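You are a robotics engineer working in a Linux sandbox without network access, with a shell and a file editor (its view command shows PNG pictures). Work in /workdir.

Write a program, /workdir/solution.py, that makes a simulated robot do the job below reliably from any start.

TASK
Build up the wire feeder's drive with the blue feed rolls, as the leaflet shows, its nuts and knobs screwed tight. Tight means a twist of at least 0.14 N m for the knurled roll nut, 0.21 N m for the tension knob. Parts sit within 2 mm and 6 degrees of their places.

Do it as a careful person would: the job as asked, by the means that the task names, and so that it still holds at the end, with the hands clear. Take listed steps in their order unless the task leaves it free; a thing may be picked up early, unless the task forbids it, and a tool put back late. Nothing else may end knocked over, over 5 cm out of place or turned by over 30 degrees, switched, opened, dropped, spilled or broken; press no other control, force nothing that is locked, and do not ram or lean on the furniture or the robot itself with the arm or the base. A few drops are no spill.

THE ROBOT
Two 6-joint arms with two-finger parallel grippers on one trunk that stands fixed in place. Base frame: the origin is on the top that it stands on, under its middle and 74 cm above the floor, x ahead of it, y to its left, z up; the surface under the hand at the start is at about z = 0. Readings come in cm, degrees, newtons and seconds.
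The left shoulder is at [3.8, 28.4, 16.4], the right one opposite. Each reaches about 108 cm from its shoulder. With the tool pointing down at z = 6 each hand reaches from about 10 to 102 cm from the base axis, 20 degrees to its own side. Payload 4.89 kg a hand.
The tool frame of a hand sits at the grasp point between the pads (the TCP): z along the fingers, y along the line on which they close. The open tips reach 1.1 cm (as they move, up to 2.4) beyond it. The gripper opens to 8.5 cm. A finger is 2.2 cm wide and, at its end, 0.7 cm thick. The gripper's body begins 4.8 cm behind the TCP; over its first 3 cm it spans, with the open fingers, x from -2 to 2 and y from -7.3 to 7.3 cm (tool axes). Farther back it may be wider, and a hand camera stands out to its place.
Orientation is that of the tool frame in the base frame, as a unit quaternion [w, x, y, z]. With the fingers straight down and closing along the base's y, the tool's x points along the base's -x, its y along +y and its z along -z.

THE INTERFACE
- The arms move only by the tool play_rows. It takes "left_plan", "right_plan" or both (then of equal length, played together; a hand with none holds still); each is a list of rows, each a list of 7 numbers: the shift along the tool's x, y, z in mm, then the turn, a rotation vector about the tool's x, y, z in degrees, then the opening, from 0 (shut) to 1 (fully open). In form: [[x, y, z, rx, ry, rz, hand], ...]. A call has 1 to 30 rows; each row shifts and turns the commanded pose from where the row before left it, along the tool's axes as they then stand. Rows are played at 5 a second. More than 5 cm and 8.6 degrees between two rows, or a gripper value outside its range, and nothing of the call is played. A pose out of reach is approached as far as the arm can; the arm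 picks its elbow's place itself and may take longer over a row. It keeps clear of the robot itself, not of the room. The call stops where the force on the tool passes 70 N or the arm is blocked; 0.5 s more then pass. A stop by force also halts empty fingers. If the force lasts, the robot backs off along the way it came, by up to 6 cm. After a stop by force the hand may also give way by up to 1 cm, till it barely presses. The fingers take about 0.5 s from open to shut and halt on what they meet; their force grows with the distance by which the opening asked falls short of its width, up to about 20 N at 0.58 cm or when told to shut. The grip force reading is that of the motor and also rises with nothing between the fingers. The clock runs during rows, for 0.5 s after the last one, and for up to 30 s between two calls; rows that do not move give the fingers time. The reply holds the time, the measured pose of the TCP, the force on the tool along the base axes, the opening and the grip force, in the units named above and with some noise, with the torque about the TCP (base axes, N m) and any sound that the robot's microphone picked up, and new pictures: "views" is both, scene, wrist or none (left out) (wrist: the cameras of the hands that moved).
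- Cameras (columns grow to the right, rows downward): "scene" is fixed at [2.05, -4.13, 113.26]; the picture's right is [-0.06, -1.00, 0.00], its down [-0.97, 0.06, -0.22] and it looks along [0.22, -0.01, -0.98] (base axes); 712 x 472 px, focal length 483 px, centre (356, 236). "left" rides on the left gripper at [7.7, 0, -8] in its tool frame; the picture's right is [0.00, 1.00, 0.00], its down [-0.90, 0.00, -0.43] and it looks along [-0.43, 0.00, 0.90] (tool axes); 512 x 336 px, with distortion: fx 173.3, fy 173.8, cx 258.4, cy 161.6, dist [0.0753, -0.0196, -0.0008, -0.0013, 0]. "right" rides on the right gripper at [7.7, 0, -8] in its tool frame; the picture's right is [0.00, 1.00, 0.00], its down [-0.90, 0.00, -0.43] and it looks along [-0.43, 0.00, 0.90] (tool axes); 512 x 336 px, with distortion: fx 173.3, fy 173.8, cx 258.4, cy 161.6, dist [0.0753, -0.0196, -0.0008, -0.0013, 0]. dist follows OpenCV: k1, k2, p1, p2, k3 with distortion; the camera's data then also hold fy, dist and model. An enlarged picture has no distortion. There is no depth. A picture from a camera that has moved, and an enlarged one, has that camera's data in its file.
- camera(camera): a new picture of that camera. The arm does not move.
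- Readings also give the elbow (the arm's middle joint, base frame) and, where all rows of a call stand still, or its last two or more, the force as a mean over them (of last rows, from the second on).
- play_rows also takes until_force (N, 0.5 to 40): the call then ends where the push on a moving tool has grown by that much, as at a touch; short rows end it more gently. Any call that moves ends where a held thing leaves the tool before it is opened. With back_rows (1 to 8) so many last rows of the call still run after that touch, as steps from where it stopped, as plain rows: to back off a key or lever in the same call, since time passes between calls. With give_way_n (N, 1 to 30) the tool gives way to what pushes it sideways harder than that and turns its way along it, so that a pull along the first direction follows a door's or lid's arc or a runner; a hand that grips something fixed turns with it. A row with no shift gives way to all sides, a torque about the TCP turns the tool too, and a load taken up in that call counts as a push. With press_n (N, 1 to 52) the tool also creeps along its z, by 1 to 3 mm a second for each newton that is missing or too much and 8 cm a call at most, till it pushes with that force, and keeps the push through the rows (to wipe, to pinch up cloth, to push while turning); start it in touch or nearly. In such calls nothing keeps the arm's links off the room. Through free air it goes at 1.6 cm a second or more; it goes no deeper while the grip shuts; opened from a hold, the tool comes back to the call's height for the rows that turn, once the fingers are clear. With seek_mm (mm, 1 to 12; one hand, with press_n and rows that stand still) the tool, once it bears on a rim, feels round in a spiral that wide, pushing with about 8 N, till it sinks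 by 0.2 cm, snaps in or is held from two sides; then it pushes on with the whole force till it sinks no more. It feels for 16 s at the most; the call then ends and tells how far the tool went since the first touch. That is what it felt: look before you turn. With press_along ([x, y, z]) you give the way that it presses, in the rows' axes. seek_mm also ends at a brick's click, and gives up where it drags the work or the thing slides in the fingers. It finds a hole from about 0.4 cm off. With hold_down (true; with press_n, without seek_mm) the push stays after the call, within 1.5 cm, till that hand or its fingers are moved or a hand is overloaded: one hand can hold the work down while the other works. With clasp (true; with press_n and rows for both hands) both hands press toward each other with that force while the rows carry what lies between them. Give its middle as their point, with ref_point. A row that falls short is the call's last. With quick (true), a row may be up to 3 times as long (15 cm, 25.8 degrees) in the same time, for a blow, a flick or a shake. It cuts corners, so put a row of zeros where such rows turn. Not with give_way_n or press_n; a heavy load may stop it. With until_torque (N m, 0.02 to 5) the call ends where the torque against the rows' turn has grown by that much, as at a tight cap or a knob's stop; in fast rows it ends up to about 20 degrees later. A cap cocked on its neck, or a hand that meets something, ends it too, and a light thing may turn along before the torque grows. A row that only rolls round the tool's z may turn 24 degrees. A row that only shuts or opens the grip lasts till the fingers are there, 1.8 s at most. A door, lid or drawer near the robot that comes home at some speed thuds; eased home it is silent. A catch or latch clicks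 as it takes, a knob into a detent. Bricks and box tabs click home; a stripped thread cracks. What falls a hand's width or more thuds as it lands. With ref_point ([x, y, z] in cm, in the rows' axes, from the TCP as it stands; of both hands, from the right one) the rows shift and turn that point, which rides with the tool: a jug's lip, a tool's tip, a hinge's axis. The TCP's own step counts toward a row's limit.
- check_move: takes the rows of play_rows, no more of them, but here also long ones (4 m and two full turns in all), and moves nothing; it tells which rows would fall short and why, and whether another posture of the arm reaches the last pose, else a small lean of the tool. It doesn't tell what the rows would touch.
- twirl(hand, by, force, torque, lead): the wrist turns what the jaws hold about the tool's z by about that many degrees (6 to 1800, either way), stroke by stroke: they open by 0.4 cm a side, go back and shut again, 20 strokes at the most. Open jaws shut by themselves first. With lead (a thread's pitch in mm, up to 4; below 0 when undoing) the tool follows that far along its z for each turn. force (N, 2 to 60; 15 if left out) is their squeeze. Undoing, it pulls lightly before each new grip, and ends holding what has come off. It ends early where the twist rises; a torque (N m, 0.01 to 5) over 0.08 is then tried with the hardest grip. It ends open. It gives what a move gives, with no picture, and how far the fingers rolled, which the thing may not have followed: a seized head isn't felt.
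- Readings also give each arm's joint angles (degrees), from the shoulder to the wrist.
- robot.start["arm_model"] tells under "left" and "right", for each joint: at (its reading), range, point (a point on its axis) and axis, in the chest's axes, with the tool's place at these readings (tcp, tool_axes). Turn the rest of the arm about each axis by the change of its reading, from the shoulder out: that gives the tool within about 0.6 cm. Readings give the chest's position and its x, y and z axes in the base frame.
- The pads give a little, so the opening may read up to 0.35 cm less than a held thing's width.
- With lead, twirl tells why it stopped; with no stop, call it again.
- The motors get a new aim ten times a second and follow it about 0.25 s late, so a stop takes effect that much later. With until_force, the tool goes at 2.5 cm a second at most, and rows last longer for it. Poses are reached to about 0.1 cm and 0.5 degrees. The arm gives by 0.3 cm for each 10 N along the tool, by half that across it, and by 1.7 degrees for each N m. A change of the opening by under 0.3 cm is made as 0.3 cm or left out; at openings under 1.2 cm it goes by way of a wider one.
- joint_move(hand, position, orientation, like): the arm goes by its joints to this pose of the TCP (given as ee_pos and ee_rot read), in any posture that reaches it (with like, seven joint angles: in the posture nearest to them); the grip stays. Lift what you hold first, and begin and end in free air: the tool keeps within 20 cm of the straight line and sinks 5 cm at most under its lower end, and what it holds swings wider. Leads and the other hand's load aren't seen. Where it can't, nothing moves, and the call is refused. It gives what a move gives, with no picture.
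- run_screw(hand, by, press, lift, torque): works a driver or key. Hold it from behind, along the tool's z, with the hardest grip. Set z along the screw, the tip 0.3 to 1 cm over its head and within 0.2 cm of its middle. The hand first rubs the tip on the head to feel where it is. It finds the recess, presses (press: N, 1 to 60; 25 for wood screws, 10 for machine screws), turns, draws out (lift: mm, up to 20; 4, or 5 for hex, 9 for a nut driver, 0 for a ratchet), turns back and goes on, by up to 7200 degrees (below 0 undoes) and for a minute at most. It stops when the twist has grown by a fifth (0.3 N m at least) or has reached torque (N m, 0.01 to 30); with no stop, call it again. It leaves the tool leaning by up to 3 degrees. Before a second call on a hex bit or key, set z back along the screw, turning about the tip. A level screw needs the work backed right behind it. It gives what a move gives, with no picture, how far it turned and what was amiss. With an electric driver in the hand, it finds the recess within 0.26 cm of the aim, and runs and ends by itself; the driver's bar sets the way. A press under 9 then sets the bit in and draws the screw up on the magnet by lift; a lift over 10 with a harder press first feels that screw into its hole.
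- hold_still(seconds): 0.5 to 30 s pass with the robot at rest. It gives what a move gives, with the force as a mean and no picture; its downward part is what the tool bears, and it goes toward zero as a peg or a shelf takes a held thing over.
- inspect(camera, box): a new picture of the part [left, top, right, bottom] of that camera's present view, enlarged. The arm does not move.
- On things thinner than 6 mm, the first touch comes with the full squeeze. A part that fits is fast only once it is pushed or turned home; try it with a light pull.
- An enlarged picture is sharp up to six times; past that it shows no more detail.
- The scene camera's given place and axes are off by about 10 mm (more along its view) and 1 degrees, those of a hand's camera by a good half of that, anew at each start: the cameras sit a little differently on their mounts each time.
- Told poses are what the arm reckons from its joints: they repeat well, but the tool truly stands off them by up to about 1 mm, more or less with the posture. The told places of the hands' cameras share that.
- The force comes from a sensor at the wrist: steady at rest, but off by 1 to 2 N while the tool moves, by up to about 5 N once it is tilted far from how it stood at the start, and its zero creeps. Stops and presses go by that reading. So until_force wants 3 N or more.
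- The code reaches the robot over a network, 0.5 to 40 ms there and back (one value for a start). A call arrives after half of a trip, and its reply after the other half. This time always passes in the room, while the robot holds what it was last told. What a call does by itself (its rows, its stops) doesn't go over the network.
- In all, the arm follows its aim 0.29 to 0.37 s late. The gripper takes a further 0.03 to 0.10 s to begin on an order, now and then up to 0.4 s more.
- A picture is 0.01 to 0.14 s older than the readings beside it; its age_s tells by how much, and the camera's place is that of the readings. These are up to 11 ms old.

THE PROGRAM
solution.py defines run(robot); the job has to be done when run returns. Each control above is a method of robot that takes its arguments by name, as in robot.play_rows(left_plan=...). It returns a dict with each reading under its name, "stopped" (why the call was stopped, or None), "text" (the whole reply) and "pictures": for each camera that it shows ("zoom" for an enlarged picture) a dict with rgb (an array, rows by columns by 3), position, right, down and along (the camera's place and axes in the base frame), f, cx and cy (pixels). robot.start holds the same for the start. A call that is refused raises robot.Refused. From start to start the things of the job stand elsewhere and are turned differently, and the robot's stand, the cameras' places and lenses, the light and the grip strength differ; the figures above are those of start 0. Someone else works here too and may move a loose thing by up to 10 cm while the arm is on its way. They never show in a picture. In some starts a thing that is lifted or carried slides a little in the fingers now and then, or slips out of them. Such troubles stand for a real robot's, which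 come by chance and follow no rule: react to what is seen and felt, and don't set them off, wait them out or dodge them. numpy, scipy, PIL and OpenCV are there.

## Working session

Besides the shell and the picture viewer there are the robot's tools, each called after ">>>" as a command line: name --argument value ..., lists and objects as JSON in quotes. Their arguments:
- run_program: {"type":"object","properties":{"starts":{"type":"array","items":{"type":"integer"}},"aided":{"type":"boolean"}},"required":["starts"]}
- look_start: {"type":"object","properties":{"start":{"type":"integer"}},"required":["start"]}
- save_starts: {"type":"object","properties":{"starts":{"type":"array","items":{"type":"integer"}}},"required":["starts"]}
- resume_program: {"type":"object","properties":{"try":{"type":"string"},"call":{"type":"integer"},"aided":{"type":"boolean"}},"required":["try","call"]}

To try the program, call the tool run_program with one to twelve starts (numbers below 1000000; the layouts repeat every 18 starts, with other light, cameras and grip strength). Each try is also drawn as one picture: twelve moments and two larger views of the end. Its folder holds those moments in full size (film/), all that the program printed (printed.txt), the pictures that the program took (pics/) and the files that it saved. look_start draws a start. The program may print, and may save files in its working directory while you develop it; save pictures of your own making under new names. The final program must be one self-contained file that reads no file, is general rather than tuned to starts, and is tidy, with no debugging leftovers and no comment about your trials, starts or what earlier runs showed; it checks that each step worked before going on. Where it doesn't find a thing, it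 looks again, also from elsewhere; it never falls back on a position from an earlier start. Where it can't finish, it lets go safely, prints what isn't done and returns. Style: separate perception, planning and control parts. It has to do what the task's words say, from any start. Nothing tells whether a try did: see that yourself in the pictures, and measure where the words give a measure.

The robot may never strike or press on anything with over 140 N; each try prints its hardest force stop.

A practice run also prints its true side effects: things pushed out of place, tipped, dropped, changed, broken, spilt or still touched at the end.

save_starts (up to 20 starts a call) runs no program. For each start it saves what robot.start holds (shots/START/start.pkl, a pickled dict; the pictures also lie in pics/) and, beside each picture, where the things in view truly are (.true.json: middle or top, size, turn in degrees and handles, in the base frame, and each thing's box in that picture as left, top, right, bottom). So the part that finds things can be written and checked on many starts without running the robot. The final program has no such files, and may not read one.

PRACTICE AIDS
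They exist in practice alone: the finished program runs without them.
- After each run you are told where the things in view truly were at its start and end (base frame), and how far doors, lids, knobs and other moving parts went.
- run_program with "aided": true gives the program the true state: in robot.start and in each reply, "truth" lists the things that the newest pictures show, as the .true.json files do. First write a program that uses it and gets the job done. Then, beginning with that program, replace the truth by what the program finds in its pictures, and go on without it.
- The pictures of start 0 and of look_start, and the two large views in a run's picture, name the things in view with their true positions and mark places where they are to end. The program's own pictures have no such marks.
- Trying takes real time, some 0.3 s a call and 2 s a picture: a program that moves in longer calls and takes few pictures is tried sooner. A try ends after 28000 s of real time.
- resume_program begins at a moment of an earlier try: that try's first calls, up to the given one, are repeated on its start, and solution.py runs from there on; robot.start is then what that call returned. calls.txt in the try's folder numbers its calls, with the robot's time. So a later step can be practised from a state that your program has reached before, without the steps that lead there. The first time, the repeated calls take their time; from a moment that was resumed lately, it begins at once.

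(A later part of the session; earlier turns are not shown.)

```bash
cd /workdir && cat src/e_planning.py
```

```text
# ======================================================================================
# Planning
# ======================================================================================

UPPER_ARM, FOREARM, WRIST_OFFSET, WRIST_BAR, TOOL_LENGTH = 42.5, 39.2, 13.8, 10.0, 24.2
ROLL_LIMIT, ROW_TURN, MOST_LEAN, CEILING = 168.0, 8.0, 68.0, 42.0
PARKED, READY = 150, 20                 # headings of an arm that is out of the way, and at work
OPENING_MARGIN, RELEASE_MARGIN, HOVER = 1.3, 0.7, 4.0


class Bench:
    """Where everything is believed to be."""

    def __init__(self):
        self.base = self.leaflet = None
        self.fitted, self.loose, self.open_spots = [], [], np.zeros((0, 2))
        self.mast, self.parked = Thing(MAST, np.eye(4)), {}

    def fixed(self, arm):
        """All but the loose things, for one arm at work and the other parked."""
        return [self.mast, self.parked[-arm.side], *filter(None, (self.base, self.leaflet)), *self.fitted]

    def rebase(self, pose):
        """Takes over one hand's measure of the base's pose."""
        change = pose @ inverse(self.base.pose)
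        for thing in (self.base, *self.fitted):
            thing.pose = change @ thing.pose

    def over_deck(self, point, margin=0.0):
        local = apply(inverse(self.base.pose), [point])
        return Prism(DECK_OUTLINE, -99, 99).distance(local)[0] < margin

    def carrying_height(self):
        return max((kind.height for kind in KINDS
                    if kind is not GUIDE or all(t.kind is not GUIDE for t in self.fitted))) + 0.7


@dataclass
class Posture:
    heading: float
    roll: float
    links: np.ndarray                   # points along the forearm and the wrist


class Arm:
    """The kinematics of an arm with its elbow up."""

    def __init__(self, base):
        self.base, self.side = base, int(np.sign(base[1]))

    def heading(self, tool):
        offset = tool[:3, 3] - TOOL_LENGTH * tool[:3, 2] - self.base
        swing = math.asin(min(1.0, WRIST_OFFSET / math.hypot(*offset[:2])))
        return math.degrees(math.atan2(offset[1], offset[0]) + self.side * swing)

    def posture(self, tool):
        heading, along = self.heading(tool), tool[:3, 2]
        ahead, left = turn(z=heading)[:3, :2].T
        wrist, bar = tool[:3, 3] - TOOL_LENGTH * along, unit(np.cross(along, left))
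        roll = math.degrees(math.atan2(along @ np.cross(bar, tool[:3, 0]), -bar @ tool[:3, 0]))
        joint = wrist - WRIST_BAR * bar
        forward, rise = (joint - self.base) @ ahead, joint[2] - self.base[2]
        reach = math.hypot(forward, rise)
        pitch = math.atan2(rise, forward) + math.acos(np.clip(
            (UPPER_ARM ** 2 + reach ** 2 - FOREARM ** 2) / (2 * UPPER_ARM * reach), -1, 1))
        elbow = self.base + UPPER_ARM * (math.cos(pitch) * ahead + math.sin(pitch) * UP)
        end = self.base + forward * ahead + rise * UP
        links = np.vstack([np.linspace(elbow, end, 9), np.linspace(end, joint, 4), np.linspace(joint, wrist, 3)])
        return Posture(heading, roll, links)

    def reaches(self, posture):
        end = posture.links[8] - self.base
        return (abs(posture.roll) < ROLL_LIMIT and np.linalg.norm(end) < 79.5
                and end @ turn(z=posture.heading)[:3, 0] > 11.8)

    def wound_yaw(self, tool):
        """The tool's yaw, counted on past half a turn as the wrist has it."""
        posture = self.posture(tool)
        near = posture.heading + posture.roll
        return near + wrap(yaw_of(tool) - near)

    def body(self, heading):
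        return Thing(shoulder(self.side), shift(*self.base[:2]) @ turn(z=heading))

    def swung(self, heading):
        """A pose high over the bench, with the arm swung outwards to a heading."""
        frame = shift(*self.base[:2]) @ turn(z=self.side * heading)
        return frame @ hanging(38, -self.side * WRIST_OFFSET, 36)


@dataclass
class Grasp:
    site: Site
    tool: np.ndarray                    # the tool's pose in the part's frame
    cost: float


@dataclass
class Handling:
    """A way to take a part, and its pose where it is then fitted or set down."""
    grasp: Grasp
    goal: np.ndarray
    fits: bool


def rank_of(kind, up):
    """How many times a part must be turned over, given which way is up in its frame."""
    height = abs(up[2]) if kind.reversible else up[2]
    return 0 if height > 0.7 else 1 if height > -0.87 else 2


def grip_pose(site, closing, along, depth, aside=0.0):
    """The tool's pose in a part's frame, with the fingertips a depth past a site's point."""
    pose = shift(*site.point)
    pose[:3, :3] = np.c_[np.cross(closing, along), closing, along]
    return pose @ shift(aside, 0, depth - fingertip(site.width))


def swing_to(start, end, share=1.0):
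    """The shortest turn of one direction towards another."""
    axis = np.cross(start, end) + [1e-9, 0, 0]
    return turn(*unit(axis) * share * math.degrees(math.acos(np.clip(start @ end, -1, 1))))


def lean_of(tool):
    return 180 - tilt_of(tool)


class Planner:
    """Plans one arm's paths, viewpoints and grasps among the things on the bench."""

    def __init__(self, arm, bench):
        self.arm, self.bench = arm, bench
        bench.parked[arm.side] = arm.body(PARKED * arm.side)

    @property
    def fixed(self):
        return self.bench.fixed(self.arm)

    def room(self, tool, gap, load=None, skip=None, most=2.5):
        """The least clearance of arm, gripper and load (points in the tool's frame) at a pose."""
        posture = self.arm.posture(tool)
        if not self.arm.reaches(posture):
            return -1.0
        points, radii = gripper_balls(round(gap, 1))
        least = min(most, 3 * (apply(tool, points)[:, 2] - radii).min(), posture.links[:, 2].min() - 7)
        if load is not None:
            points, radii = np.vstack([points, load]), np.r_[radii, np.zeros(len(load))]
        points = apply(tool, points)
        least = self.arm.body(posture.heading).clearance(points, radii, least)
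        points, radii = np.vstack([points, posture.links]), np.r_[radii, np.full(len(posture.links), 6.3)]
        for thing in (*self.fixed, *self.bench.loose):
            if thing is not skip and least > 0:
                least = thing.clearance(points, radii + (1.2 if thing is self.bench.leaflet else 0), least)
        return least

    # ---- paths ----

    def track(self, start, goal, vias, step):
        """Poses from start to goal by way of points, with the yaw turned the way the wrist can."""
        first, last = self.arm.wound_yaw(start), self.arm.wound_yaw(goal)
        plain = turn(z=-first) @ start
        lean = untwist(inverse(plain) @ turn(z=-last) @ goal)[3:]
        corners = np.array([start[:2, 3], *vias, goal[:2, 3]])
        run = np.r_[0, np.cumsum(np.linalg.norm(np.diff(corners, axis=0), axis=1))]
        count = math.ceil(max(run[-1] / step, (abs(last - first) + np.linalg.norm(lean)) / ROW_TURN, 1))
        return [placed(turn(z=first + share * (last - first)) @ plain @ turn(*share * lean),
                       [*(np.interp(share * run[-1], run, axis) for axis in corners.T), 0])
                for share in np.linspace(0, 1, count + 1)]

    def heights(self, track, lowest, gap, load, step):
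        """For each pose of a track a height that clears everything, without dips; or None."""
        points = gripper_balls(round(gap, 1))[0]
        points = points if load is None else np.vstack([points, load])
        margin, needed = (1.6 if load is None else 0.8), []
        for pose in track:
            floor = max(lowest, self.bench.carrying_height() - apply(pose, points)[:, 2].min())
            ladder = floor + np.r_[0:8:0.8, 8:CEILING - floor:3]
            z = next((z for z in ladder if self.room(raised(pose, z), gap, load) >= margin), None)
            if z is None:
                return None
            needed.append(z)
        needed = np.minimum(np.maximum.accumulate(needed), np.maximum.accumulate(needed[::-1])[::-1])
        apart = np.abs(np.subtract.outer(*[np.arange(len(track))] * 2))
        return np.max(needed - (apart - 1).clip(0) * step, axis=1)

    def routes(self, start, goal, gap, load, step):
        """Clear paths, the lowest and shortest first."""
        ends, found = (start[2, 3], goal[2, 3]), []
        middle, course = (start[:2, 3] + goal[:2, 3]) / 2, goal[:2, 3] - start[:2, 3]
        across = unit(course[::-1] * [1, -1] + 1e-6)
        for aside in (0, 8, -8, 18, -18):
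            track = self.track(start, goal, [middle + aside * across], step)
            heights = self.heights(track, min(ends), gap, load, step)
            if heights is not None:
                path = [raised(pose, z) for pose, z in zip(track, heights)] + [goal]
                if aside == 0 and heights.max() < max(*ends, 13) + 4:
                    yield path
                else:
                    found.append((heights.max() + abs(aside) / 3, path))
        yield from (path for _, path in sorted(found, key=lambda entry: entry[0]))

    # ---- viewpoints ----

    def lookouts(self, point, height, present, eyes=()):
        """Poses with a free, steep view of a point, from another side than any of the eyes."""
        offsets = [(7, 0), (2, 0), (-3, 0), (11, 0), (7, 8), (7, -8), (0, 9), (0, -9), (5, 16), (5, -16)]
        options = []
        for offset, extra, yaw in itertools.product(offsets, (0, 6, 14, 22), range(0, 360, 30)):
            tool = hanging(*point[:2], height + extra, yaw_of(present) + yaw) @ shift(*-np.array(offset))
            sight = unit(apply(tool, CAMERA_PLACE) - point)
            if all(sight @ unit(eye - point) < 0.88 for eye in eyes):
                turning = abs(self.arm.wound_yaw(tool) - self.arm.wound_yaw(present))
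                options.append((turning / 120 + math.degrees(math.acos(sight[2])) / 12 + extra / 5, tool))
        marks = point + level(circle(1.8, corners=6), 0)
        screens = [thing for thing in self.fixed
                   if thing is self.bench.leaflet or not self.bench.over_deck(point, 0.5)]
        for _, tool in sorted(options, key=lambda option: option[0]):
            eye, body = apply(tool, CAMERA_PLACE), self.arm.body(self.arm.heading(tool))
            if (self.room(tool, FULL_GAP) > 2
                    and sum(thing.hides(marks, eye).sum() for thing in (body, *screens)) <= 1):
                yield tool

    # ---- grasps ----

    def serves(self, point):
        """Whether the tool gets down to a point with its fingers upright."""
        tools = (hanging(*point[:2], max(point[2], 1) + 4, yaw) for yaw in range(0, 360, 45))
        return sum(self.room(tool, 4.0, most=1.0) > 0.3 and self.arm.reaches(self.arm.posture(raised(tool, -3)))
                   for tool in tools) > 1

    def can_take(self, part, grasp):
        """Whether the open gripper gets to a grasp, and touches the part with its pads alone."""
        width, tool = grasp.site.width, part.pose @ grasp.tool
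        for gap, back in ((width + 0.2, 0), (width + OPENING_MARGIN, 0), (width + OPENING_MARGIN, 1.5),
                          (width + OPENING_MARGIN, HOVER)):
            pose = tool @ shift(z=-back)
            points, radii = gripper_balls(round(gap, 1))
            if (self.room(pose, gap, skip=part) < 0.3
                    or part.clearance(apply(pose, points), radii) < (0.02 if gap < width + 1 else 0.1)):
                return False
        return True

    def fitting_grasps(self, part):
        for site in part.kind.sites[:part.kind.fitting]:
            for closing, (less, aside) in itertools.product(site.closing, [(0, 0), (0.2, 0)]):
                yield Grasp(site, grip_pose(site, closing, -UP, site.depth - less, aside), 400 * less)

    def fittings(self, part, seats):
        """Ways to take a part and bring it to one of its seat poses, the least turning first."""
        @functools.lru_cache(maxsize=None)
        def seat_room(width, x, y, z, yaw):
            return self.room(hanging(x, y, z, yaw), width + RELEASE_MARGIN, skip=part)

        options = []
        for grasp in self.fitting_grasps(part):
            tool = part.pose @ grasp.tool
            if lean_of(tool) < MOST_LEAN and self.room(tool, grasp.site.width, skip=part) > 0:
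                crowding = 100 * (1.2 - self.room(tool, grasp.site.width + OPENING_MARGIN, skip=part, most=1.2))
                for seat in seats(grasp):
                    goal = seat @ grasp.tool
                    room = seat_room(grasp.site.width, *np.round(goal[:3, 3], 2), round(yaw_of(goal) / 3) * 3)
                    if room > 0.12:
                        turning = abs(self.arm.wound_yaw(goal) - self.arm.wound_yaw(tool))
                        cost = grasp.cost + crowding + turning + abs(self.arm.posture(tool).roll) / 2
                        options.append((cost + 400 * max(0, 0.5 - room), Handling(grasp, seat, True)))
        tried = set()
        for _, handling in sorted(options, key=lambda option: option[0]):
            if id(handling.grasp) not in tried:
                tried.add(id(handling.grasp))
                if self.can_take(part, handling.grasp):
                    yield handling

    def any_grasps(self, part):
        """Grasps from all sides, also shallow ones with a corner of the pads."""
        up = part.pose[2, :3]
        for order, site in enumerate(part.kind.sites):
            for closing in (axis for axis in site.closing if abs(axis @ up) < 0.75):
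                steepest = -unit(up - closing * (closing @ up))
                for lean in np.arange(-65, 66, 5 if len(site.closing) < 8 else 65 / 6):
                    along = apply(turn(*lean * closing), steepest)
                    if math.degrees(math.acos(np.clip(-along @ up, -1, 1))) < MOST_LEAN:
                        for share, aside in itertools.product((1, 0.6, 0.3), (0, -0.4, 0.4, -0.75, 0.75)):
                            cost = 30 * (1 - share) + 20 * abs(aside) + 8 * order + 40 * abs(closing @ up)
                            yield Grasp(site, grip_pose(site, closing, along, site.depth * share, aside), cost)

    @staticmethod
    def releases(kind, grasp):
        """Orientations in which a held part can be let go: their rank, a cost and the orientation."""
        back = -grasp.tool[:3, 2]
        for rest in (np.eye(4), *kind.rests, *[turn(x=180)] * kind.reversible):
            up = rest[2, :3]
            if kind.round:
                up = np.r_[unit(back[:2] + 1e-9) * np.linalg.norm(up[:2]), up[2]]
            for up in [up] if kind is not GUIDE or abs(up[2]) > 0.9 else [up, -up]:
                rank, angle = rank_of(kind, up), math.degrees(math.acos(np.clip(up @ back, -1, 1)))
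                tilt = np.clip(angle - 30, 0, kind.leeway if rank == 0 else 8)
                if angle - tilt < MOST_LEAN:
                    leaning = apply(swing_to(up, back, tilt / max(angle, 1e-6)), up)
                    yield rank, angle - tilt / 2, swing_to(leaning, UP)

    def release_pose(self, kind, grasp, orientation):
        """The part's pose over the origin with the gripper just off the bench; None if far up."""
        pose = kind.resting(orientation, 0, 0)
        points, radii = gripper_balls(round(grasp.site.width, 1))
        lift = max(0.0, 0.2 - (apply(pose @ grasp.tool, points)[:, 2] - radii).min())
        return raised(pose, lift) if lift < 0.4 else None

    def free_places(self, part, grasp, pose, near):
        """A release pose moved to open spots of the bench that the hand can serve."""
        others = [t for t in (*self.fixed, *self.bench.loose) if t is not part]
        gap, spots = grasp.site.width + OPENING_MARGIN, []
        for spot in level(self.bench.open_spots, 1):
            if 34 < span(spot, self.arm.base) < 70:
                space = min(thing.clearance(spot[None], 0.0, 12.0) for thing in others)
                if space > 5:
                    spots.append((span(spot, near[:3, 3]) + span(spot, self.bench.base.middle) / 2 - 5 * space, spot))
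        for _, spot in sorted(spots, key=lambda entry: entry[0])[:25]:
            goals = [shift(*spot[:2]) @ turn(z=yaw) @ pose for yaw in range(0, 360, 30)]
            goals.sort(key=lambda goal: abs(self.arm.wound_yaw(goal @ grasp.tool) - self.arm.wound_yaw(near)))
            for goal in goals:
                if all(self.room(raised(goal @ grasp.tool, z), gap, skip=part) > 0.3 for z in (0, HOVER, 9)):
                    yield goal

    def regrasps(self, part):
        """Ways to take a part and set it down in the open, as near to upright as can be."""
        present, options = rank_of(part.kind, part.pose[2, :3]), []
        for grasp in self.any_grasps(part):
            lean = lean_of(part.pose @ grasp.tool)
            options += [(200 * rank + grasp.cost + max(lean, cost) + (lean + cost) / 4, grasp, orientation)
                        for rank, cost, orientation in self.releases(part.kind, grasp) if rank <= present]
        for _, grasp, orientation in sorted(options, key=lambda option: option[0]):
            pose = self.release_pose(part.kind, grasp, orientation)
            if pose is not None and self.can_take(part, grasp):
                goal = next(self.free_places(part, grasp, pose, part.pose @ grasp.tool), None)
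                if goal is not None:
                    yield Handling(grasp, goal, False)

    def settings_down(self, part, grasp, near):
        """Poses in which a part that is held already can be set down."""
        for _, _, orientation in sorted(self.releases(part.kind, grasp), key=lambda entry: entry[:2]):
            pose = self.release_pose(part.kind, grasp, orientation)
            if pose is not None:
                yield from self.free_places(part, grasp, pose, near)
```

```bash
cd /workdir && cat src/f_control.py
```

```text
# ======================================================================================
# Control
# ======================================================================================

STROKE, STROKE_START = 300, 150         # the wrist's roll in screwing
STILL = np.zeros(6)


class Mishap(Exception):
    """Something went wrong that another try may mend."""


class NoWay(Mishap):
    """No clear path or grasp was found; nothing has moved."""


class Dropped(Mishap):
    """The part left the fingers."""


class Failure(Exception):
    """The job cannot go on."""


class Link:
    """The robot, and its latest readings."""

    def __init__(self, robot):
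        self.robot, self.readings = robot, robot.start


@dataclass
class Load:
    """A part in the hand: its pose in the tool's frame, and the same as the camera has it."""
    kind: Kind
    grasp: Grasp
    pose: np.ndarray
    pictured: np.ndarray = None


def rows_along(start, poses, step):
    """The shifts and turns, each in the tool's axes, that lead through poses."""
    rows = []
    for pose in poses:
        first, spin = start, untwist(inverse(start) @ pose)[3:]
        course = pose[:3, 3] - first[:3, 3]
        count = math.ceil(max(np.linalg.norm(course) / step, np.linalg.norm(spin) / (ROW_TURN + 0.3), 1e-6))
        for share in np.arange(1, count + 1) / count:
            here = placed(first @ turn(*share * spin), first[:3, 3] + share * course)
            rows.append(untwist(inverse(start) @ here))
            start = here
    return rows


class Hand:
    """One arm with its gripper and camera."""

    def __init__(self, link, side, bench):
        self.link, self.side, self.bench = link, side, bench
        self.arm = Arm(np.add(link.readings["arm_model"][side]["point"][0], link.readings["chest position"]))
        self.planner, self.camera = Planner(self.arm, bench), Camera()
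        self.aim, self.opening, self.load = self.pose, FULL_GAP, None
        self.base_pose = None

    def reading(self, name):
        return self.link.readings[f"{self.side}_{name}"]

    @property
    def pose(self):
        pose = shift(*self.reading("ee_pos"))
        pose[:3, :3] = Rotation.from_quat(np.roll(self.reading("ee_rot"), -1)).as_matrix()
        return pose

    @property
    def gap(self):
        return self.reading("finger_gap")

    # ---- moving ----

    def plan(self, rows):
        return {f"{self.side}_plan": [[*map(float, row * [10, 10, 10, 1, 1, 1]), float(self.opening / FULL_GAP)]
                                      for row in rows]}

    def play(self, rows, trust=0.5, **options):
        """Plays rows and tells why they were stopped, if so. The aim, which is the pose commanded
        so far, is drawn towards the measured pose by a share, the trust."""
        for first in range(0, len(rows), 30):
            batch = rows[first:first + 30]
            reply = self.link.readings = self.link.robot.play_rows(**self.plan(batch), **options)
            for row in batch:
                self.aim = self.aim @ twist(row)
            share = 1.0 if reply["stopped"] or "press_n" in options else trust
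            self.aim = self.aim @ twist(share * untwist(inverse(self.aim) @ self.pose))
            if self.load and (self.gap < 0.6 * self.load.grasp.site.width
                              or "left the tool" in (reply["stopped"] or "")):
                raise Dropped(f"the {self.load.kind.name} left the fingers")
            if reply["stopped"]:
                return reply["stopped"]
        return None

    def move(self, *poses, step=4.5, **options):
        """Moves through poses in free air."""
        stopped = self.play(rows_along(self.aim, poses, step), **options)
        if stopped or np.linalg.norm(self.pose[:3, 3] - poses[-1][:3, 3]) > 0.6:
            raise Mishap(stopped or "the arm fell short")

    def in_reach(self, poses):
        rows = [untwist(inverse(a) @ b) for a, b in zip([self.aim, *poses], poses)]
        try:
            return "fall short" not in self.link.robot.check_move(**self.plan(rows))["text"]
        except self.link.robot.Refused:
            return False

    def travel(self, goal, opening=None, onward=()):
        """Goes to a pose around the things in the way, if it and those onward can be reached."""
        if self.load:
            gap, load, step = self.load.grasp.site.width, apply(self.load.pose, self.load.kind.skin), 2.5
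        else:
            gap, load, step = max(self.gap, opening or 0), None, 4.5
        for path in itertools.islice(self.planner.routes(self.aim, goal, gap, load, step), 2):
            if self.in_reach([*path[:-2][::1 + len(path) // 24], *path[-2:], *onward]):
                if path[0][2, 3] > self.aim[2, 3] + 0.5:
                    self.move(path[0], step=step)
                self.opening = opening or self.opening
                return self.move(*path[1:], step=step + 0.3)
        raise NoWay("no clear path")

    def rise(self, height):
        """Goes straight up by a height, or as far as it can."""
        self.play(rows_along(self.aim, [raised(self.aim, min(height, 1.0))], 0.5)
                  + rows_along(raised(self.aim, min(height, 1.0)), [raised(self.aim, height)], 3.0), trust=0.8)

    def swing(self, heading):
        """Swings the raised arm outwards or inwards to a heading."""
        present = self.arm.heading(self.aim) * self.arm.side
        if present < 90:
            present = min(max(present, -10), 50)
            self.travel(self.arm.swung(present), FULL_GAP)
        headings = np.linspace(present, heading, 2 + int(abs(heading - present) / 15))
        self.move(*map(self.arm.swung, headings))

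    def grip(self, opening):
        self.opening = opening
        self.play([STILL], trust=0)

    def feel(self, rows=()):
        """Plays rows, rests, and gives the force and the torque on the tool."""
        self.play([*rows, STILL, STILL, STILL], trust=0)
        return np.array(self.reading("contact_force")), np.array(self.reading("moment"))

    def touch(self, goal, force=8, step=0.2):
        """Goes slowly towards a pose and tells whether it met something on the way."""
        return bool(self.play(rows_along(self.aim, [goal], step), trust=0, until_force=force))

    # ---- seeing ----

    def snap(self, window):
        box = [int(round(edge)) for edge in window]
        picture = self.link.robot.inspect(camera=self.side, box=box)["pictures"]["zoom"]
        return View(picture, self.camera, [Thing(fingers(round(max(self.gap, 0), 1)), self.pose),
                                           self.arm.body(self.arm.heading(self.pose))])

    def view(self, point, radius):
        """An enlarged picture that shows a radius around a point, as far as the camera sees it."""
        local = apply(inverse(self.camera.mount), CAMERA_AXES @ (apply(inverse(self.pose), point) - CAMERA_PLACE))
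        slope = local[:2] / local[2]
        pixel = CENTRE + FOCAL * slope * (1 + 0.06 * min(slope @ slope, 2))
        half = FRAME / FRAME[1] * np.clip(FOCAL * radius / local[2], 28, 115)
        pixel = np.clip(pixel, half, FRAME - half)
        return self.snap([*(pixel - half), *(pixel + half)])

    def look_at(self, point, height, eyes=()):
        """Goes to a place from which a point shows."""
        for tool in itertools.islice(self.planner.lookouts(point, height, self.aim, eyes), 12):
            try:
                return self.travel(tool, FULL_GAP)
            except NoWay:
                continue
        raise NoWay("no place to look from")

    def picture_load(self, start, reach):
        """Where a picture has the held part, in the tool's frame, and that picture."""
        solid, tool = self.load.kind.solid, self.pose
        view = self.view(apply(tool @ start, solid.middle), solid.size + 0.8)
        shifts = grid(around(reach, 0.1), [0], around(reach, 0.1)) @ tool[:3, :3].T
        _, pose = best_fit([view], solid, [tool @ start], shifts, FREE, slack=0.05)
        return inverse(tool) @ pose, view

    def slide(self):
        """How far the held part has moved in the fingers, as the camera sees it."""
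        load, tool = self.load, self.pose
        now, view = self.picture_load(load.pictured, 1.0)
        points, normals = view.edges(load.kind.solid, tool @ load.pictured)
        moved = view.project(apply(tool @ now, points)) - view.project(apply(tool @ load.pictured, points))
        return np.percentile(np.abs(np.sum(moved * normals, 1)), 90) / view.scale(tool[:3, 3])

    # ---- handling parts ----

    def take(self, part, grasp, sights):
        """Closes on a part after a last look at it from just above, and lifts it a little."""
        kind, width, tool = part.kind, grasp.site.width, part.pose @ grasp.tool
        self.travel(tool @ shift(z=-HOVER), width + OPENING_MARGIN, [tool])
        view = self.view(part.middle, part.solid.size + 0.8)
        standing = tilt_of(part.pose) < 0.1
        blockers = [self.bench.base, *self.bench.fitted]
        pose = refine([*sights, view], part.solid, part.pose, FLAT if standing else FREE, 0.15, blockers)
        if agreement([view], part.solid, pose, slack=0.03, blockers=blockers)[0] * kind.weight < 0.7 * LIKELY:
            raise Mishap(f"the {kind.name} is no longer where it was")
        tool = pose @ grasp.tool
        self.move(tool @ shift(z=-2), until_force=8)
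        self.move(tool @ shift(z=-0.6), until_force=8)
        self.move(tool, step=0.3, until_force=8)
        self.grip(0)
        hold = inverse(self.pose) @ pose
        hold = shift(y=-apply(hold, grasp.site.point)[1]) @ hold
        if not width - 0.4 < self.gap < width + 0.15:
            self.grip(min(FULL_GAP, max(width, self.gap) + OPENING_MARGIN))
            raise Mishap(f"the fingers did not close on the {kind.name}")
        self.bench.loose.remove(part)
        self.load = Load(kind, grasp, hold)
        self.load.pictured = self.picture_load(hold, 0.1)[0]
        self.rise(1.5)

    def let_go(self, margin):
        """Opens the fingers and draws them back along themselves."""
        self.load = None
        self.grip(min(FULL_GAP, max(self.gap, 0) + margin))
        self.play(rows_along(self.aim, [self.aim @ shift(z=-1)], 0.4))
        self.play(rows_along(self.aim, [self.aim @ shift(z=-3)], 1.5))

    def set_down(self, goal):
        """Sets the held part down on the bench."""
        tool = goal @ self.load.grasp.tool
        self.travel(raised(tool, 2.0), onward=[tool])
        if self.touch(raised(tool, -0.3), 4):
            self.play(rows_along(self.aim, [raised(self.aim, 0.03)], 0.2), trust=0)
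        self.let_go(OPENING_MARGIN)

    def push_home(self, tool):
        """Lowers the held part onto its pin, and tells whether it has come down to its seat."""
        def home():
            return self.pose[2, 3] - tool[2, 3] < 0.15

        self.touch(raised(tool, -0.2))
        self.play([STILL] * 3, press_n=10)
        rocking = [np.array([0, 0, 0, 0, 0, 2.0 * way]) for way in (1, 1, 1, -1, -1, -1, -1, -1, -1, 1, 1, 1)]
        for rows, options in 2 * (([STILL] * 3, {"seek_mm": 3}), (rocking, {})):
            if not home():
                self.play(rows, press_n=10, **options)
        return home()

    # ---- screwing ----

    def roll(self):
        return self.arm.posture(self.pose).roll

    def stroke(self, thread):
        """Turns along the thread as far as the wrist goes; tells whether the twist rose."""
        count = int(min(STROKE, self.roll() + STROKE_START + 6) / 12)
        row = np.array([0, 0, thread.pitch / 30, 0, 0, 12])
        return bool(self.play([row] * count, trust=0, until_torque=0.08))

    def start_thread(self, tool, seek):
        """Sets the held part on its thread and turns it in; tells whether it holds a light pull."""
        self.touch(raised(tool, -0.3), 5, 0.1)
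        self.play([STILL] * 3, press_n=8, **({"seek_mm": 2.5} if seek else {}))
        self.play([np.array([0, 0, 0.08, 0, 0, 0])], trust=0)
        self.stroke(self.load.kind.thread)
        self.feel([np.array([0, 0, -0.15, 0, 0, 0])])
        rest = self.aim
        fast = self.touch(raised(rest, 0.7), 5, 0.07)
        if fast:
            self.play(rows_along(self.aim, [rest], 0.1), trust=0)
        return fast

    def take_again(self, kind, centre):
        """Lets go of a threaded part, rolls back and grips it anew; gives the torque's zero."""
        self.grip(2 * np.linalg.norm(kind.solid.points[:, :2], axis=1).max() + 0.65)
        back = 60 * int((STROKE_START + 12 - self.roll()) / 60)
        goal = hanging(*centre, yaw_of(self.pose) + back)
        self.play([np.array([0, 0, 0, 0, 0, -20.0])] * (back // 20), trust=0.3)
        self.move(goal)
        zero = self.feel()[1][2]
        self.grip(0)
        if self.gap < kind.sites[0].width - 0.4:
            raise Dropped(f"the {kind.name} is no longer on its thread")
        return zero

    def tighten(self, thread, zero):
        """Turns on in small steps and gives the most twist that was felt at rest."""
        most, idle = 0.0, 0
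        while most < thread.aimed and idle < 10 and self.roll() > 3 - ROLL_LIMIT:
            felt = self.feel([np.array([0, 0, 0, 0, 0, 3.0])])[1][2] - zero
            most, idle = max(most, felt), 0 if felt > most + 0.005 else idle + 1
        return most

    def screw_tight(self, kind, seat):
        """Screws a part that has caught its thread down to its seat; gives the twist reached."""
        self.load, thread, most = None, kind.thread, 0.0
        centre = apply(seat, [0, 0, thread.tips + fingertip(kind.sites[0].width)])
        for _ in range(16):
            zero = self.take_again(kind, centre)
            if self.stroke(thread):
                most = max(most, self.tighten(thread, zero))
                if most > 1.25 * thread.needed:
                    break
        self.let_go(RELEASE_MARGIN + 0.3 * (kind is KNOB))
        return most
```

```bash
cd /workdir && cat src/g_job.py
```

```text
# ======================================================================================
# The job
# ======================================================================================

ATTEMPTS = 12
WIDE = [85, 0, 427, 224]


@dataclass
class Step:
    kind: Kind
    seat: np.ndarray                    # in the base's frame
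    pin_top: float

    @property
    def entry(self):
        return self.pin_top - self.seat[2, 3]


def meshing_yaw(pinion_yaw, post):
    """The turn at which a gear on a post meets the pinion's teeth with its gaps."""
    towards = math.degrees(math.atan2(post[1] - SHAFT[1], post[0] - SHAFT[0]))
    return towards + 180 - wrap(pinion_yaw - towards, 20) * 18 / 24 + 7.5


def leaflet_steps():
    def at(place, z, yaw=0.0):
        return shift(*place, z) @ turn(z=yaw)

    return ([Step(PINION, at(SHAFT, DECK), 7.6)]
            + [Step(GEAR, at(post, DECK), 8.45) for post in POSTS]
            + [Step(GUIDE, at(np.mean(DOWELS, 0), DECK, 90), 6.11)]
            + [Step(BLUE_ROLL, at(post, 6.2), 8.45) for post in POSTS]
            + [Step(NUT, at(post, 7.7), 8.45) for post in POSTS]
            + [Step(ARM, at(np.mean(pins, 0), DECK, -90), 8.82) for pins in zip(PIVOTS, STUDS)]
            + [Step(KNOB, at(stud, 8.0), 8.82) for stud in STUDS])


class Scout:
    """Moves the cameras about to keep the picture of the bench up to date."""

    def __init__(self, robot):
        self.bench, link = Bench(), Link(robot)
        self.hands = [Hand(link, side, self.bench) for side in ("right", "left")]
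        self.hand, self.shaft = self.hands[1], None
        self.leads = []                 # where something has turned up, and the kind it seems to be
        self.before = {}                # each hand's pictures of the base since the last step

    def use(self, hand):
        """Brings one hand to work, with the other out of its way."""
        if hand is not self.hand:
            self.hand.swing(PARKED)
            self.hand = hand
            if hand.arm.heading(hand.aim) * hand.arm.side > 90:
                hand.swing(READY)
            if hand.base_pose is not None:
                self.bench.rebase(hand.base_pose)

    def get_bearings(self):
        """Finds the base and the leaflet, calibrates both cameras, and finds the parts."""
        for hand in self.hands:
            hand.rise(max(0.1, 36 - hand.aim[2, 3]))
        self.use(self.hands[0])
        for nudge in (0, 4, -4):
            views = list(self.overlook([(28, 2, 0), (44, 20, 0), (44, -2, 0), (44, -24, 0)], nudge))
            self.bench.base, self.bench.leaflet = find_base(views), find_leaflet(views)
            if self.bench.base and self.bench.leaflet and self.measure_base():
                break
        else:
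            raise Failure("the feeder's base and the leaflet were not both made out")
        views += self.survey()
        self.use(self.hands[1])
        if not any(self.measure_base(turned) for turned in (0, 15, -15)):
            raise Failure("the second camera did not make out the feeder's base")
        views += self.survey()
        self.bench.leaflet = find_leaflet(views) or self.bench.leaflet
        self.bench.open_spots = find_open_spots(views)

    def overlook(self, places, nudge):
        """Wide pictures from high places; their y and yaw count towards the hand's own side."""
        hand, side = self.hand, self.hand.arm.side
        for x, y, yaw in places:
            with contextlib.suppress(NoWay):
                hand.travel(hanging(x + nudge, side * (y + nudge), 34, side * yaw), FULL_GAP)
                view = hand.snap(WIDE)
                if hand.camera.tint is None:
                    hand.camera.tint = bench_tint([view])
                yield view

    def survey(self, nudge=0):
        """Scans the bench from above, and gives the wide pictures."""
        views = []
        for view in self.overlook([(28, -2, 0), (27, -30, 0), (22, -18, -170), (46, 2, 0), (46, 33, 0)], nudge):
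            self.scan(view)
            views.append(view)
        return views

    def measure_base(self, turned=0):
        """Calibrates the present hand's camera on the base, and tells whether that worked."""
        hand, rough, views, shaft_views = self.hand, self.bench.base.pose, [], []
        hand.camera.mount, centre = np.eye(4), apply(rough, [1.5, 0, 8])
        heading = hand.arm.heading(hanging(*centre)) + turned
        for roll, behind, z in ((-135, 0, 16), (-90, 6, 14), (-30, 0, 16), (30, 6, 14), (90, 0, 16), (135, 6, 14)):
            hand.travel(hanging(*centre[:2], z, heading + roll) @ shift(-behind), FULL_GAP)
            views.append(hand.view(centre, 8))
            if len(views) == 1:
                rough = match_pins(views[0], half_turns(rough))
            if behind and self.shaft is None:
                shaft_views.append(hand.view(apply(match_pins(views[-1], [rough]), [*SHAFT, 7.4]), 1))
        hand.base_pose = calibrate(views, rough)
        if hand.base_pose is not None:
            self.bench.rebase(hand.base_pose)
            if self.shaft is None:
                self.shaft = shaft_yaw(shaft_views, hand.base_pose)
        return hand.base_pose is not None

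    def scan(self, wide, focus=None):
        """Updates the loose things from a picture. New things, and those near a focus, are
        recognised in close pictures, which are given by thing."""
        bench, fixed, sights = self.bench, self.hand.planner.fixed, {}
        hidden = wide.cover([*fixed, *wide.blockers], 2)
        for thing in list(bench.loose):
            shown = wide.cover([thing])
            if (wide.shows(wide.project(thing.middle), 12) and hidden[shown].mean() < 0.4
                    and wide.colours["bench"][shown & ~hidden].mean() > 0.85):
                bench.loose.remove(thing)
        for blob in find_blobs(wide, fixed):
            known = next((thing for thing in bench.loose
                          if wide.cover([thing], 0.4 * wide.scale(blob.point))[wide.index(blob.point)]), None)
            if known and (known in sights or focus is None or span(blob.point, focus) > 11
                          or blob.colour != known.kind.colour and known.kind.colour not in ("pale", "dark")):
                continue
            view = self.hand.view(blob.point, 4.6 if blob.colour == "yellow" else 3.8)
            score, thing = recognise(view, blob, fixed)
            if score > LIKELY:
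                bench.loose = [other for other in bench.loose if span(other.middle, thing.middle) > 2.4]
                bench.loose.append(thing)
                sights[thing] = view
            if not known and all(span(point, blob.point) > 1.5 for point, _ in self.leads):
                self.leads.append((thing.middle, thing.kind) if score > SURE else (blob.point, None))
        return sights

    def scan_around(self, point, radius, height, eyes=()):
        self.hand.look_at(point, height, eyes)
        return self.scan(self.hand.view(point, radius), point)

    def searches(self, point):
        """Looks ever farther afield, and yields after each look."""
        eyes = []
        for radius, height in ((12, 16), (22, 26), (22, 26), (22, 22)):
            with contextlib.suppress(NoWay):
                self.scan_around(np.r_[point[:2], 1.0], radius, height, eyes[1:])
                eyes.append(apply(self.hand.pose, CAMERA_PLACE))
                yield
        for nudge in (0, 4):
            for hand in sorted(self.hands, key=lambda hand: hand is not self.hand):
                self.use(hand)
                self.survey(nudge)
                yield

    def effort(self, hand, point, shunned):
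        distance = span(point, hand.arm.base)
        return (30 * (not hand.planner.serves(point)) + 8 * (distance > 80) + 200 * (distance > 100)
                + distance / 10 + 6 * (hand is not self.hand) + 45 * shunned.count(hand))

    def use_for(self, point, shunned):
        self.use(min(self.hands, key=lambda hand: self.effort(hand, point, shunned)))

    def find(self, kind, seat, shunned):
        """Finds the handiest part of a kind; gives it and close pictures of it."""
        def cost(thing):
            return min(self.effort(hand, thing.middle, shunned) for hand in self.hands) + span(thing.middle, seat) / 3

        self.leads = []
        expected = min((thing for thing in self.bench.loose if thing.kind is kind), key=cost, default=None)
        if expected is None:
            return self.search(kind, seat, shunned)
        self.use_for(expected.middle, shunned)
        self.note_base()
        for thing, view in self.scan_around(expected.middle, 11, 13).items():
            if thing.kind is kind and span(thing.middle, expected.middle) < 3:
                return thing, [view]
        if expected in self.bench.loose:
            self.bench.loose.remove(expected)
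            self.leads.append((expected.middle, None))
        return self.search(kind, expected.middle, shunned)

    def find_fallen(self, kind, point, shunned):
        """Finds a part that has fallen, or been let go, near a point."""
        self.leads = []
        self.bench.loose = [thing for thing in self.bench.loose
                            if thing.kind is not kind or span(thing.middle, point) > 1]
        if point[2] > DECK - 0.5 and self.bench.over_deck(point, 14) and self.hand in self.before:
            views = self.watch_base()
            pixels = [find_change(*pair) for pair in zip(views, self.before[self.hand])]
            pairs = [(view, pixel) for view, pixel in zip(views, pixels) if pixel is not None]
            if len(pairs) > 1 and self.bench.over_deck(triangulate(*zip(*pairs)), 2.0):
                self.leads.append((triangulate(*zip(*pairs)), kind))
        return self.search(kind, point, shunned)

    def search(self, kind, point, shunned):
        """Follows up what turns up around a point until a part is found, however it lies."""
        tried = []
        for look, _ in enumerate(itertools.chain([None], self.searches(point))):
            self.leads.sort(key=lambda lead: span(lead[0], point) + 20 * (lead[1] is not kind))
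            for place, seeming in list(self.leads):
                if (seeming is kind or look and (seeming is None or look > 3)) and all(
                        span(place, other) > 1.5 for other in tried):
                    tried.append(place)
                    found = self.examine(kind, place, shunned)
                    if found:
                        return found
        raise Failure(f"no {kind.name} was found")

    def examine(self, kind, point, shunned):
        """Looks at a place from three sides for a part; gives it and the pictures, or None."""
        self.use_for(point, shunned)
        floor = DECK if self.bench.over_deck(point, 0.5) and point[2] > 3.5 else 0.0
        views = []
        for _ in range(3):
            with contextlib.suppress(NoWay):
                self.hand.look_at(point, 13 + floor, [view.eye for view in views])
                views.append(self.hand.view(point, kind.solid.size + 1.8))
        if views:
            score, pose = resolve(views, kind, point, floor, [self.bench.base, *self.bench.fitted])
            if score > LIKELY:
                part = Thing(kind.solid, pose, kind)
                self.bench.loose = [thing for thing in self.bench.loose
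                                    if part.clearance(thing.middle[None]) > 0.4] + [part]
                return part, views
        return None

    def watch_base(self, detail=None):
        """Pictures of the whole deck from three set places, and close ones of a detail if given."""
        base, views, close = self.bench.base.pose, [], []
        places = [(5, 6), (5, -6), (13, 0)]
        for x, y in places:
            self.hand.travel(base @ hanging(x, y, 19), FULL_GAP)
            views.append(self.hand.view(apply(base, [1.5, 0, DECK]), 10.5))
            if detail is not None:
                close.append(self.hand.view(detail, 4))
        return views if detail is None else (views, close)

    def note_base(self):
        if self.hand not in self.before:
            self.before[self.hand] = self.watch_base()


class Fitter:
    """Carries out the leaflet's steps."""

    def __init__(self, robot):
        self.scout = Scout(robot)
        self.bench, self.steps = self.scout.bench, leaflet_steps()

    @property
    def hand(self):
        return self.scout.hand

    def work(self):
        self.scout.get_bearings()
        while self.steps:
            self.carry_out(self.steps[0])
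            self.steps.pop(0)

    def seat_of(self, step):
        """The pose in which a step's part is to end."""
        base, yaw = self.bench.base.pose, 0.0
        if step.kind is PINION:
            yaw = self.scout.shaft - 30
        elif step.kind is GEAR:
            yaw = meshing_yaw(yaw_of(inverse(base) @ self.bench.fitted[0].pose), step.seat[:2, 3])
        return base @ step.seat @ turn(z=yaw)

    def carry_out(self, step):
        """Fits one part, finding it and turning it over again as often as that takes."""
        kind, last_seen, shunned = step.kind, None, []
        for _ in range(ATTEMPTS):
            try:
                if last_seen is None:
                    part, sights = self.scout.find(kind, self.seat_of(step)[:3, 3], shunned)
                else:
                    part, sights = self.scout.find_fallen(kind, last_seen, shunned)
                    last_seen = part.middle
                handling = self.take(part, sights, step)
                last_seen, shunned = apply(handling.goal, kind.solid.middle), []
                if not handling.fits:
                    self.hand.set_down(handling.goal)
                elif self.fit(step, handling.goal) and self.confirm(step):
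                    return
            except Mishap as mishap:
                print(f"{kind.name}: {mishap}")
                shunned += [self.hand] * isinstance(mishap, NoWay)
                last_seen = self.recover(mishap, last_seen)
                if (isinstance(mishap, Dropped) and not kind.thread
                        and span(last_seen, self.seat_of(step)[:3, 3]) < 4 and self.confirm(step)):
                    return
            if self.hand.load:
                last_seen = self.set_aside()
        raise Failure(f"the {kind.name} could not be fitted")

    def take(self, part, sights, step):
        """Takes a part in the best way that the arm can, and gives that way."""
        planner, kind, seat = self.hand.planner, step.kind, self.seat_of(step)

        def seats(grasp):
            if not kind.thread:
                return [seat @ turn(z=yaw) for yaw in range(0, 360, kind.period or 15)]
            spare = STROKE_START - self.hand.arm.posture(seat @ grasp.tool).roll
            return [raised(seat, kind.thread.travel) @ turn(z=spare)]

        for handlings in (planner.fittings(part, seats), planner.regrasps(part)):
            for handling in itertools.islice(handlings, 10):
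                with contextlib.suppress(NoWay):
                    self.hand.take(part, handling.grasp, sights)
                    return handling
        raise NoWay("no way to take it")

    def fit(self, step, goal):
        """Brings the held part to its seat and lets go; tells whether it got there."""
        hand, thread = self.hand, step.kind.thread
        tool = goal @ inverse(hand.load.pose)
        above = raised(tool, step.pin_top - goal[2, 3])
        hand.travel(raised(above, 1.0))
        if hand.slide() > 0.08:
            raise Mishap("it has slid in the fingers")
        for attempt in range(3):
            hand.move(raised(above, 0.6))
            hand.move(raised(above, 0.25))
            if hand.start_thread(tool, attempt > 0) if thread else hand.push_home(tool):
                break
            hand.rise(above[2, 3] + 1.0 - hand.aim[2, 3])
            hand.travel(raised(above, 1.0))
            if not thread:
                return False
        else:
            return False
        if not thread:
            hand.let_go(RELEASE_MARGIN)
        elif hand.screw_tight(step.kind, self.seat_of(step)) < thread.needed:
            raise Failure(f"the {step.kind.name} is not tight")
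        return True

    def confirm(self, step):
        """Looks whether a step's part sits on its seat, and counts it as fitted if so."""
        kind, seat, bench = step.kind, self.seat_of(step), self.bench
        views, close = self.scout.watch_base(apply(seat, kind.solid.middle))
        poses = [seat @ spin for spin in spins(kind)] if kind.round else [seat]
        shifts = grid(around(0.1, 0.1), around(0.1, 0.1), around(1.0, 0.1))
        score, pose = best_fit(close, kind.solid, poses, shifts, UPRIGHT, [bench.base, *bench.fitted], 0.04)
        if score * kind.weight < LIKELY or np.linalg.norm(pose[:3, 3] - seat[:3, 3]) > 0.2:
            return False
        bench.fitted.append(Thing(kind.solid, placed(pose, seat[:3, 3]), kind))
        self.scout.before = {self.hand: views}
        return True

    def recover(self, mishap, last_seen):
        """Frees the hand after a mishap; gives the place where the part may now lie any way."""
        hand = self.hand
        if isinstance(mishap, Dropped):
            last_seen, hand.load = hand.pose[:3, 3], None
            hand.grip(min(FULL_GAP, hand.gap + 0.8))
        if not isinstance(mishap, NoWay):
            hand.rise(4)
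        return last_seen

    def set_aside(self):
        """Sets the held part down in the open, and gives the place."""
        hand, load = self.hand, self.hand.load
        part = Thing(load.kind.solid, hand.pose @ load.pose, load.kind)
        try:
            for goal in itertools.islice(hand.planner.settings_down(part, load.grasp, hand.aim), 12):
                with contextlib.suppress(NoWay):
                    hand.set_down(goal)
                    return goal[:3, 3]
        except Dropped as mishap:
            return self.recover(mishap, None)
        raise Failure(f"there is no place to set the {load.kind.name} down")

    def withdraw(self):
        """Leaves the hands empty and clear."""
        if self.hand:
            with contextlib.suppress(Mishap, Failure):
                if self.hand.load:
                    self.set_aside()
            with contextlib.suppress(Mishap):
                self.hand.swing(READY)


def run(robot):
    fitter = Fitter(robot)
    try:
        fitter.work()
    except (Failure, Mishap, robot.Refused) as reason:
        print(f"Stopped: {reason}. Not fitted: {', '.join(step.kind.name for step in fitter.steps)}.")
    else:
        print("The drive is built up.")
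    fitter.withdraw()
```

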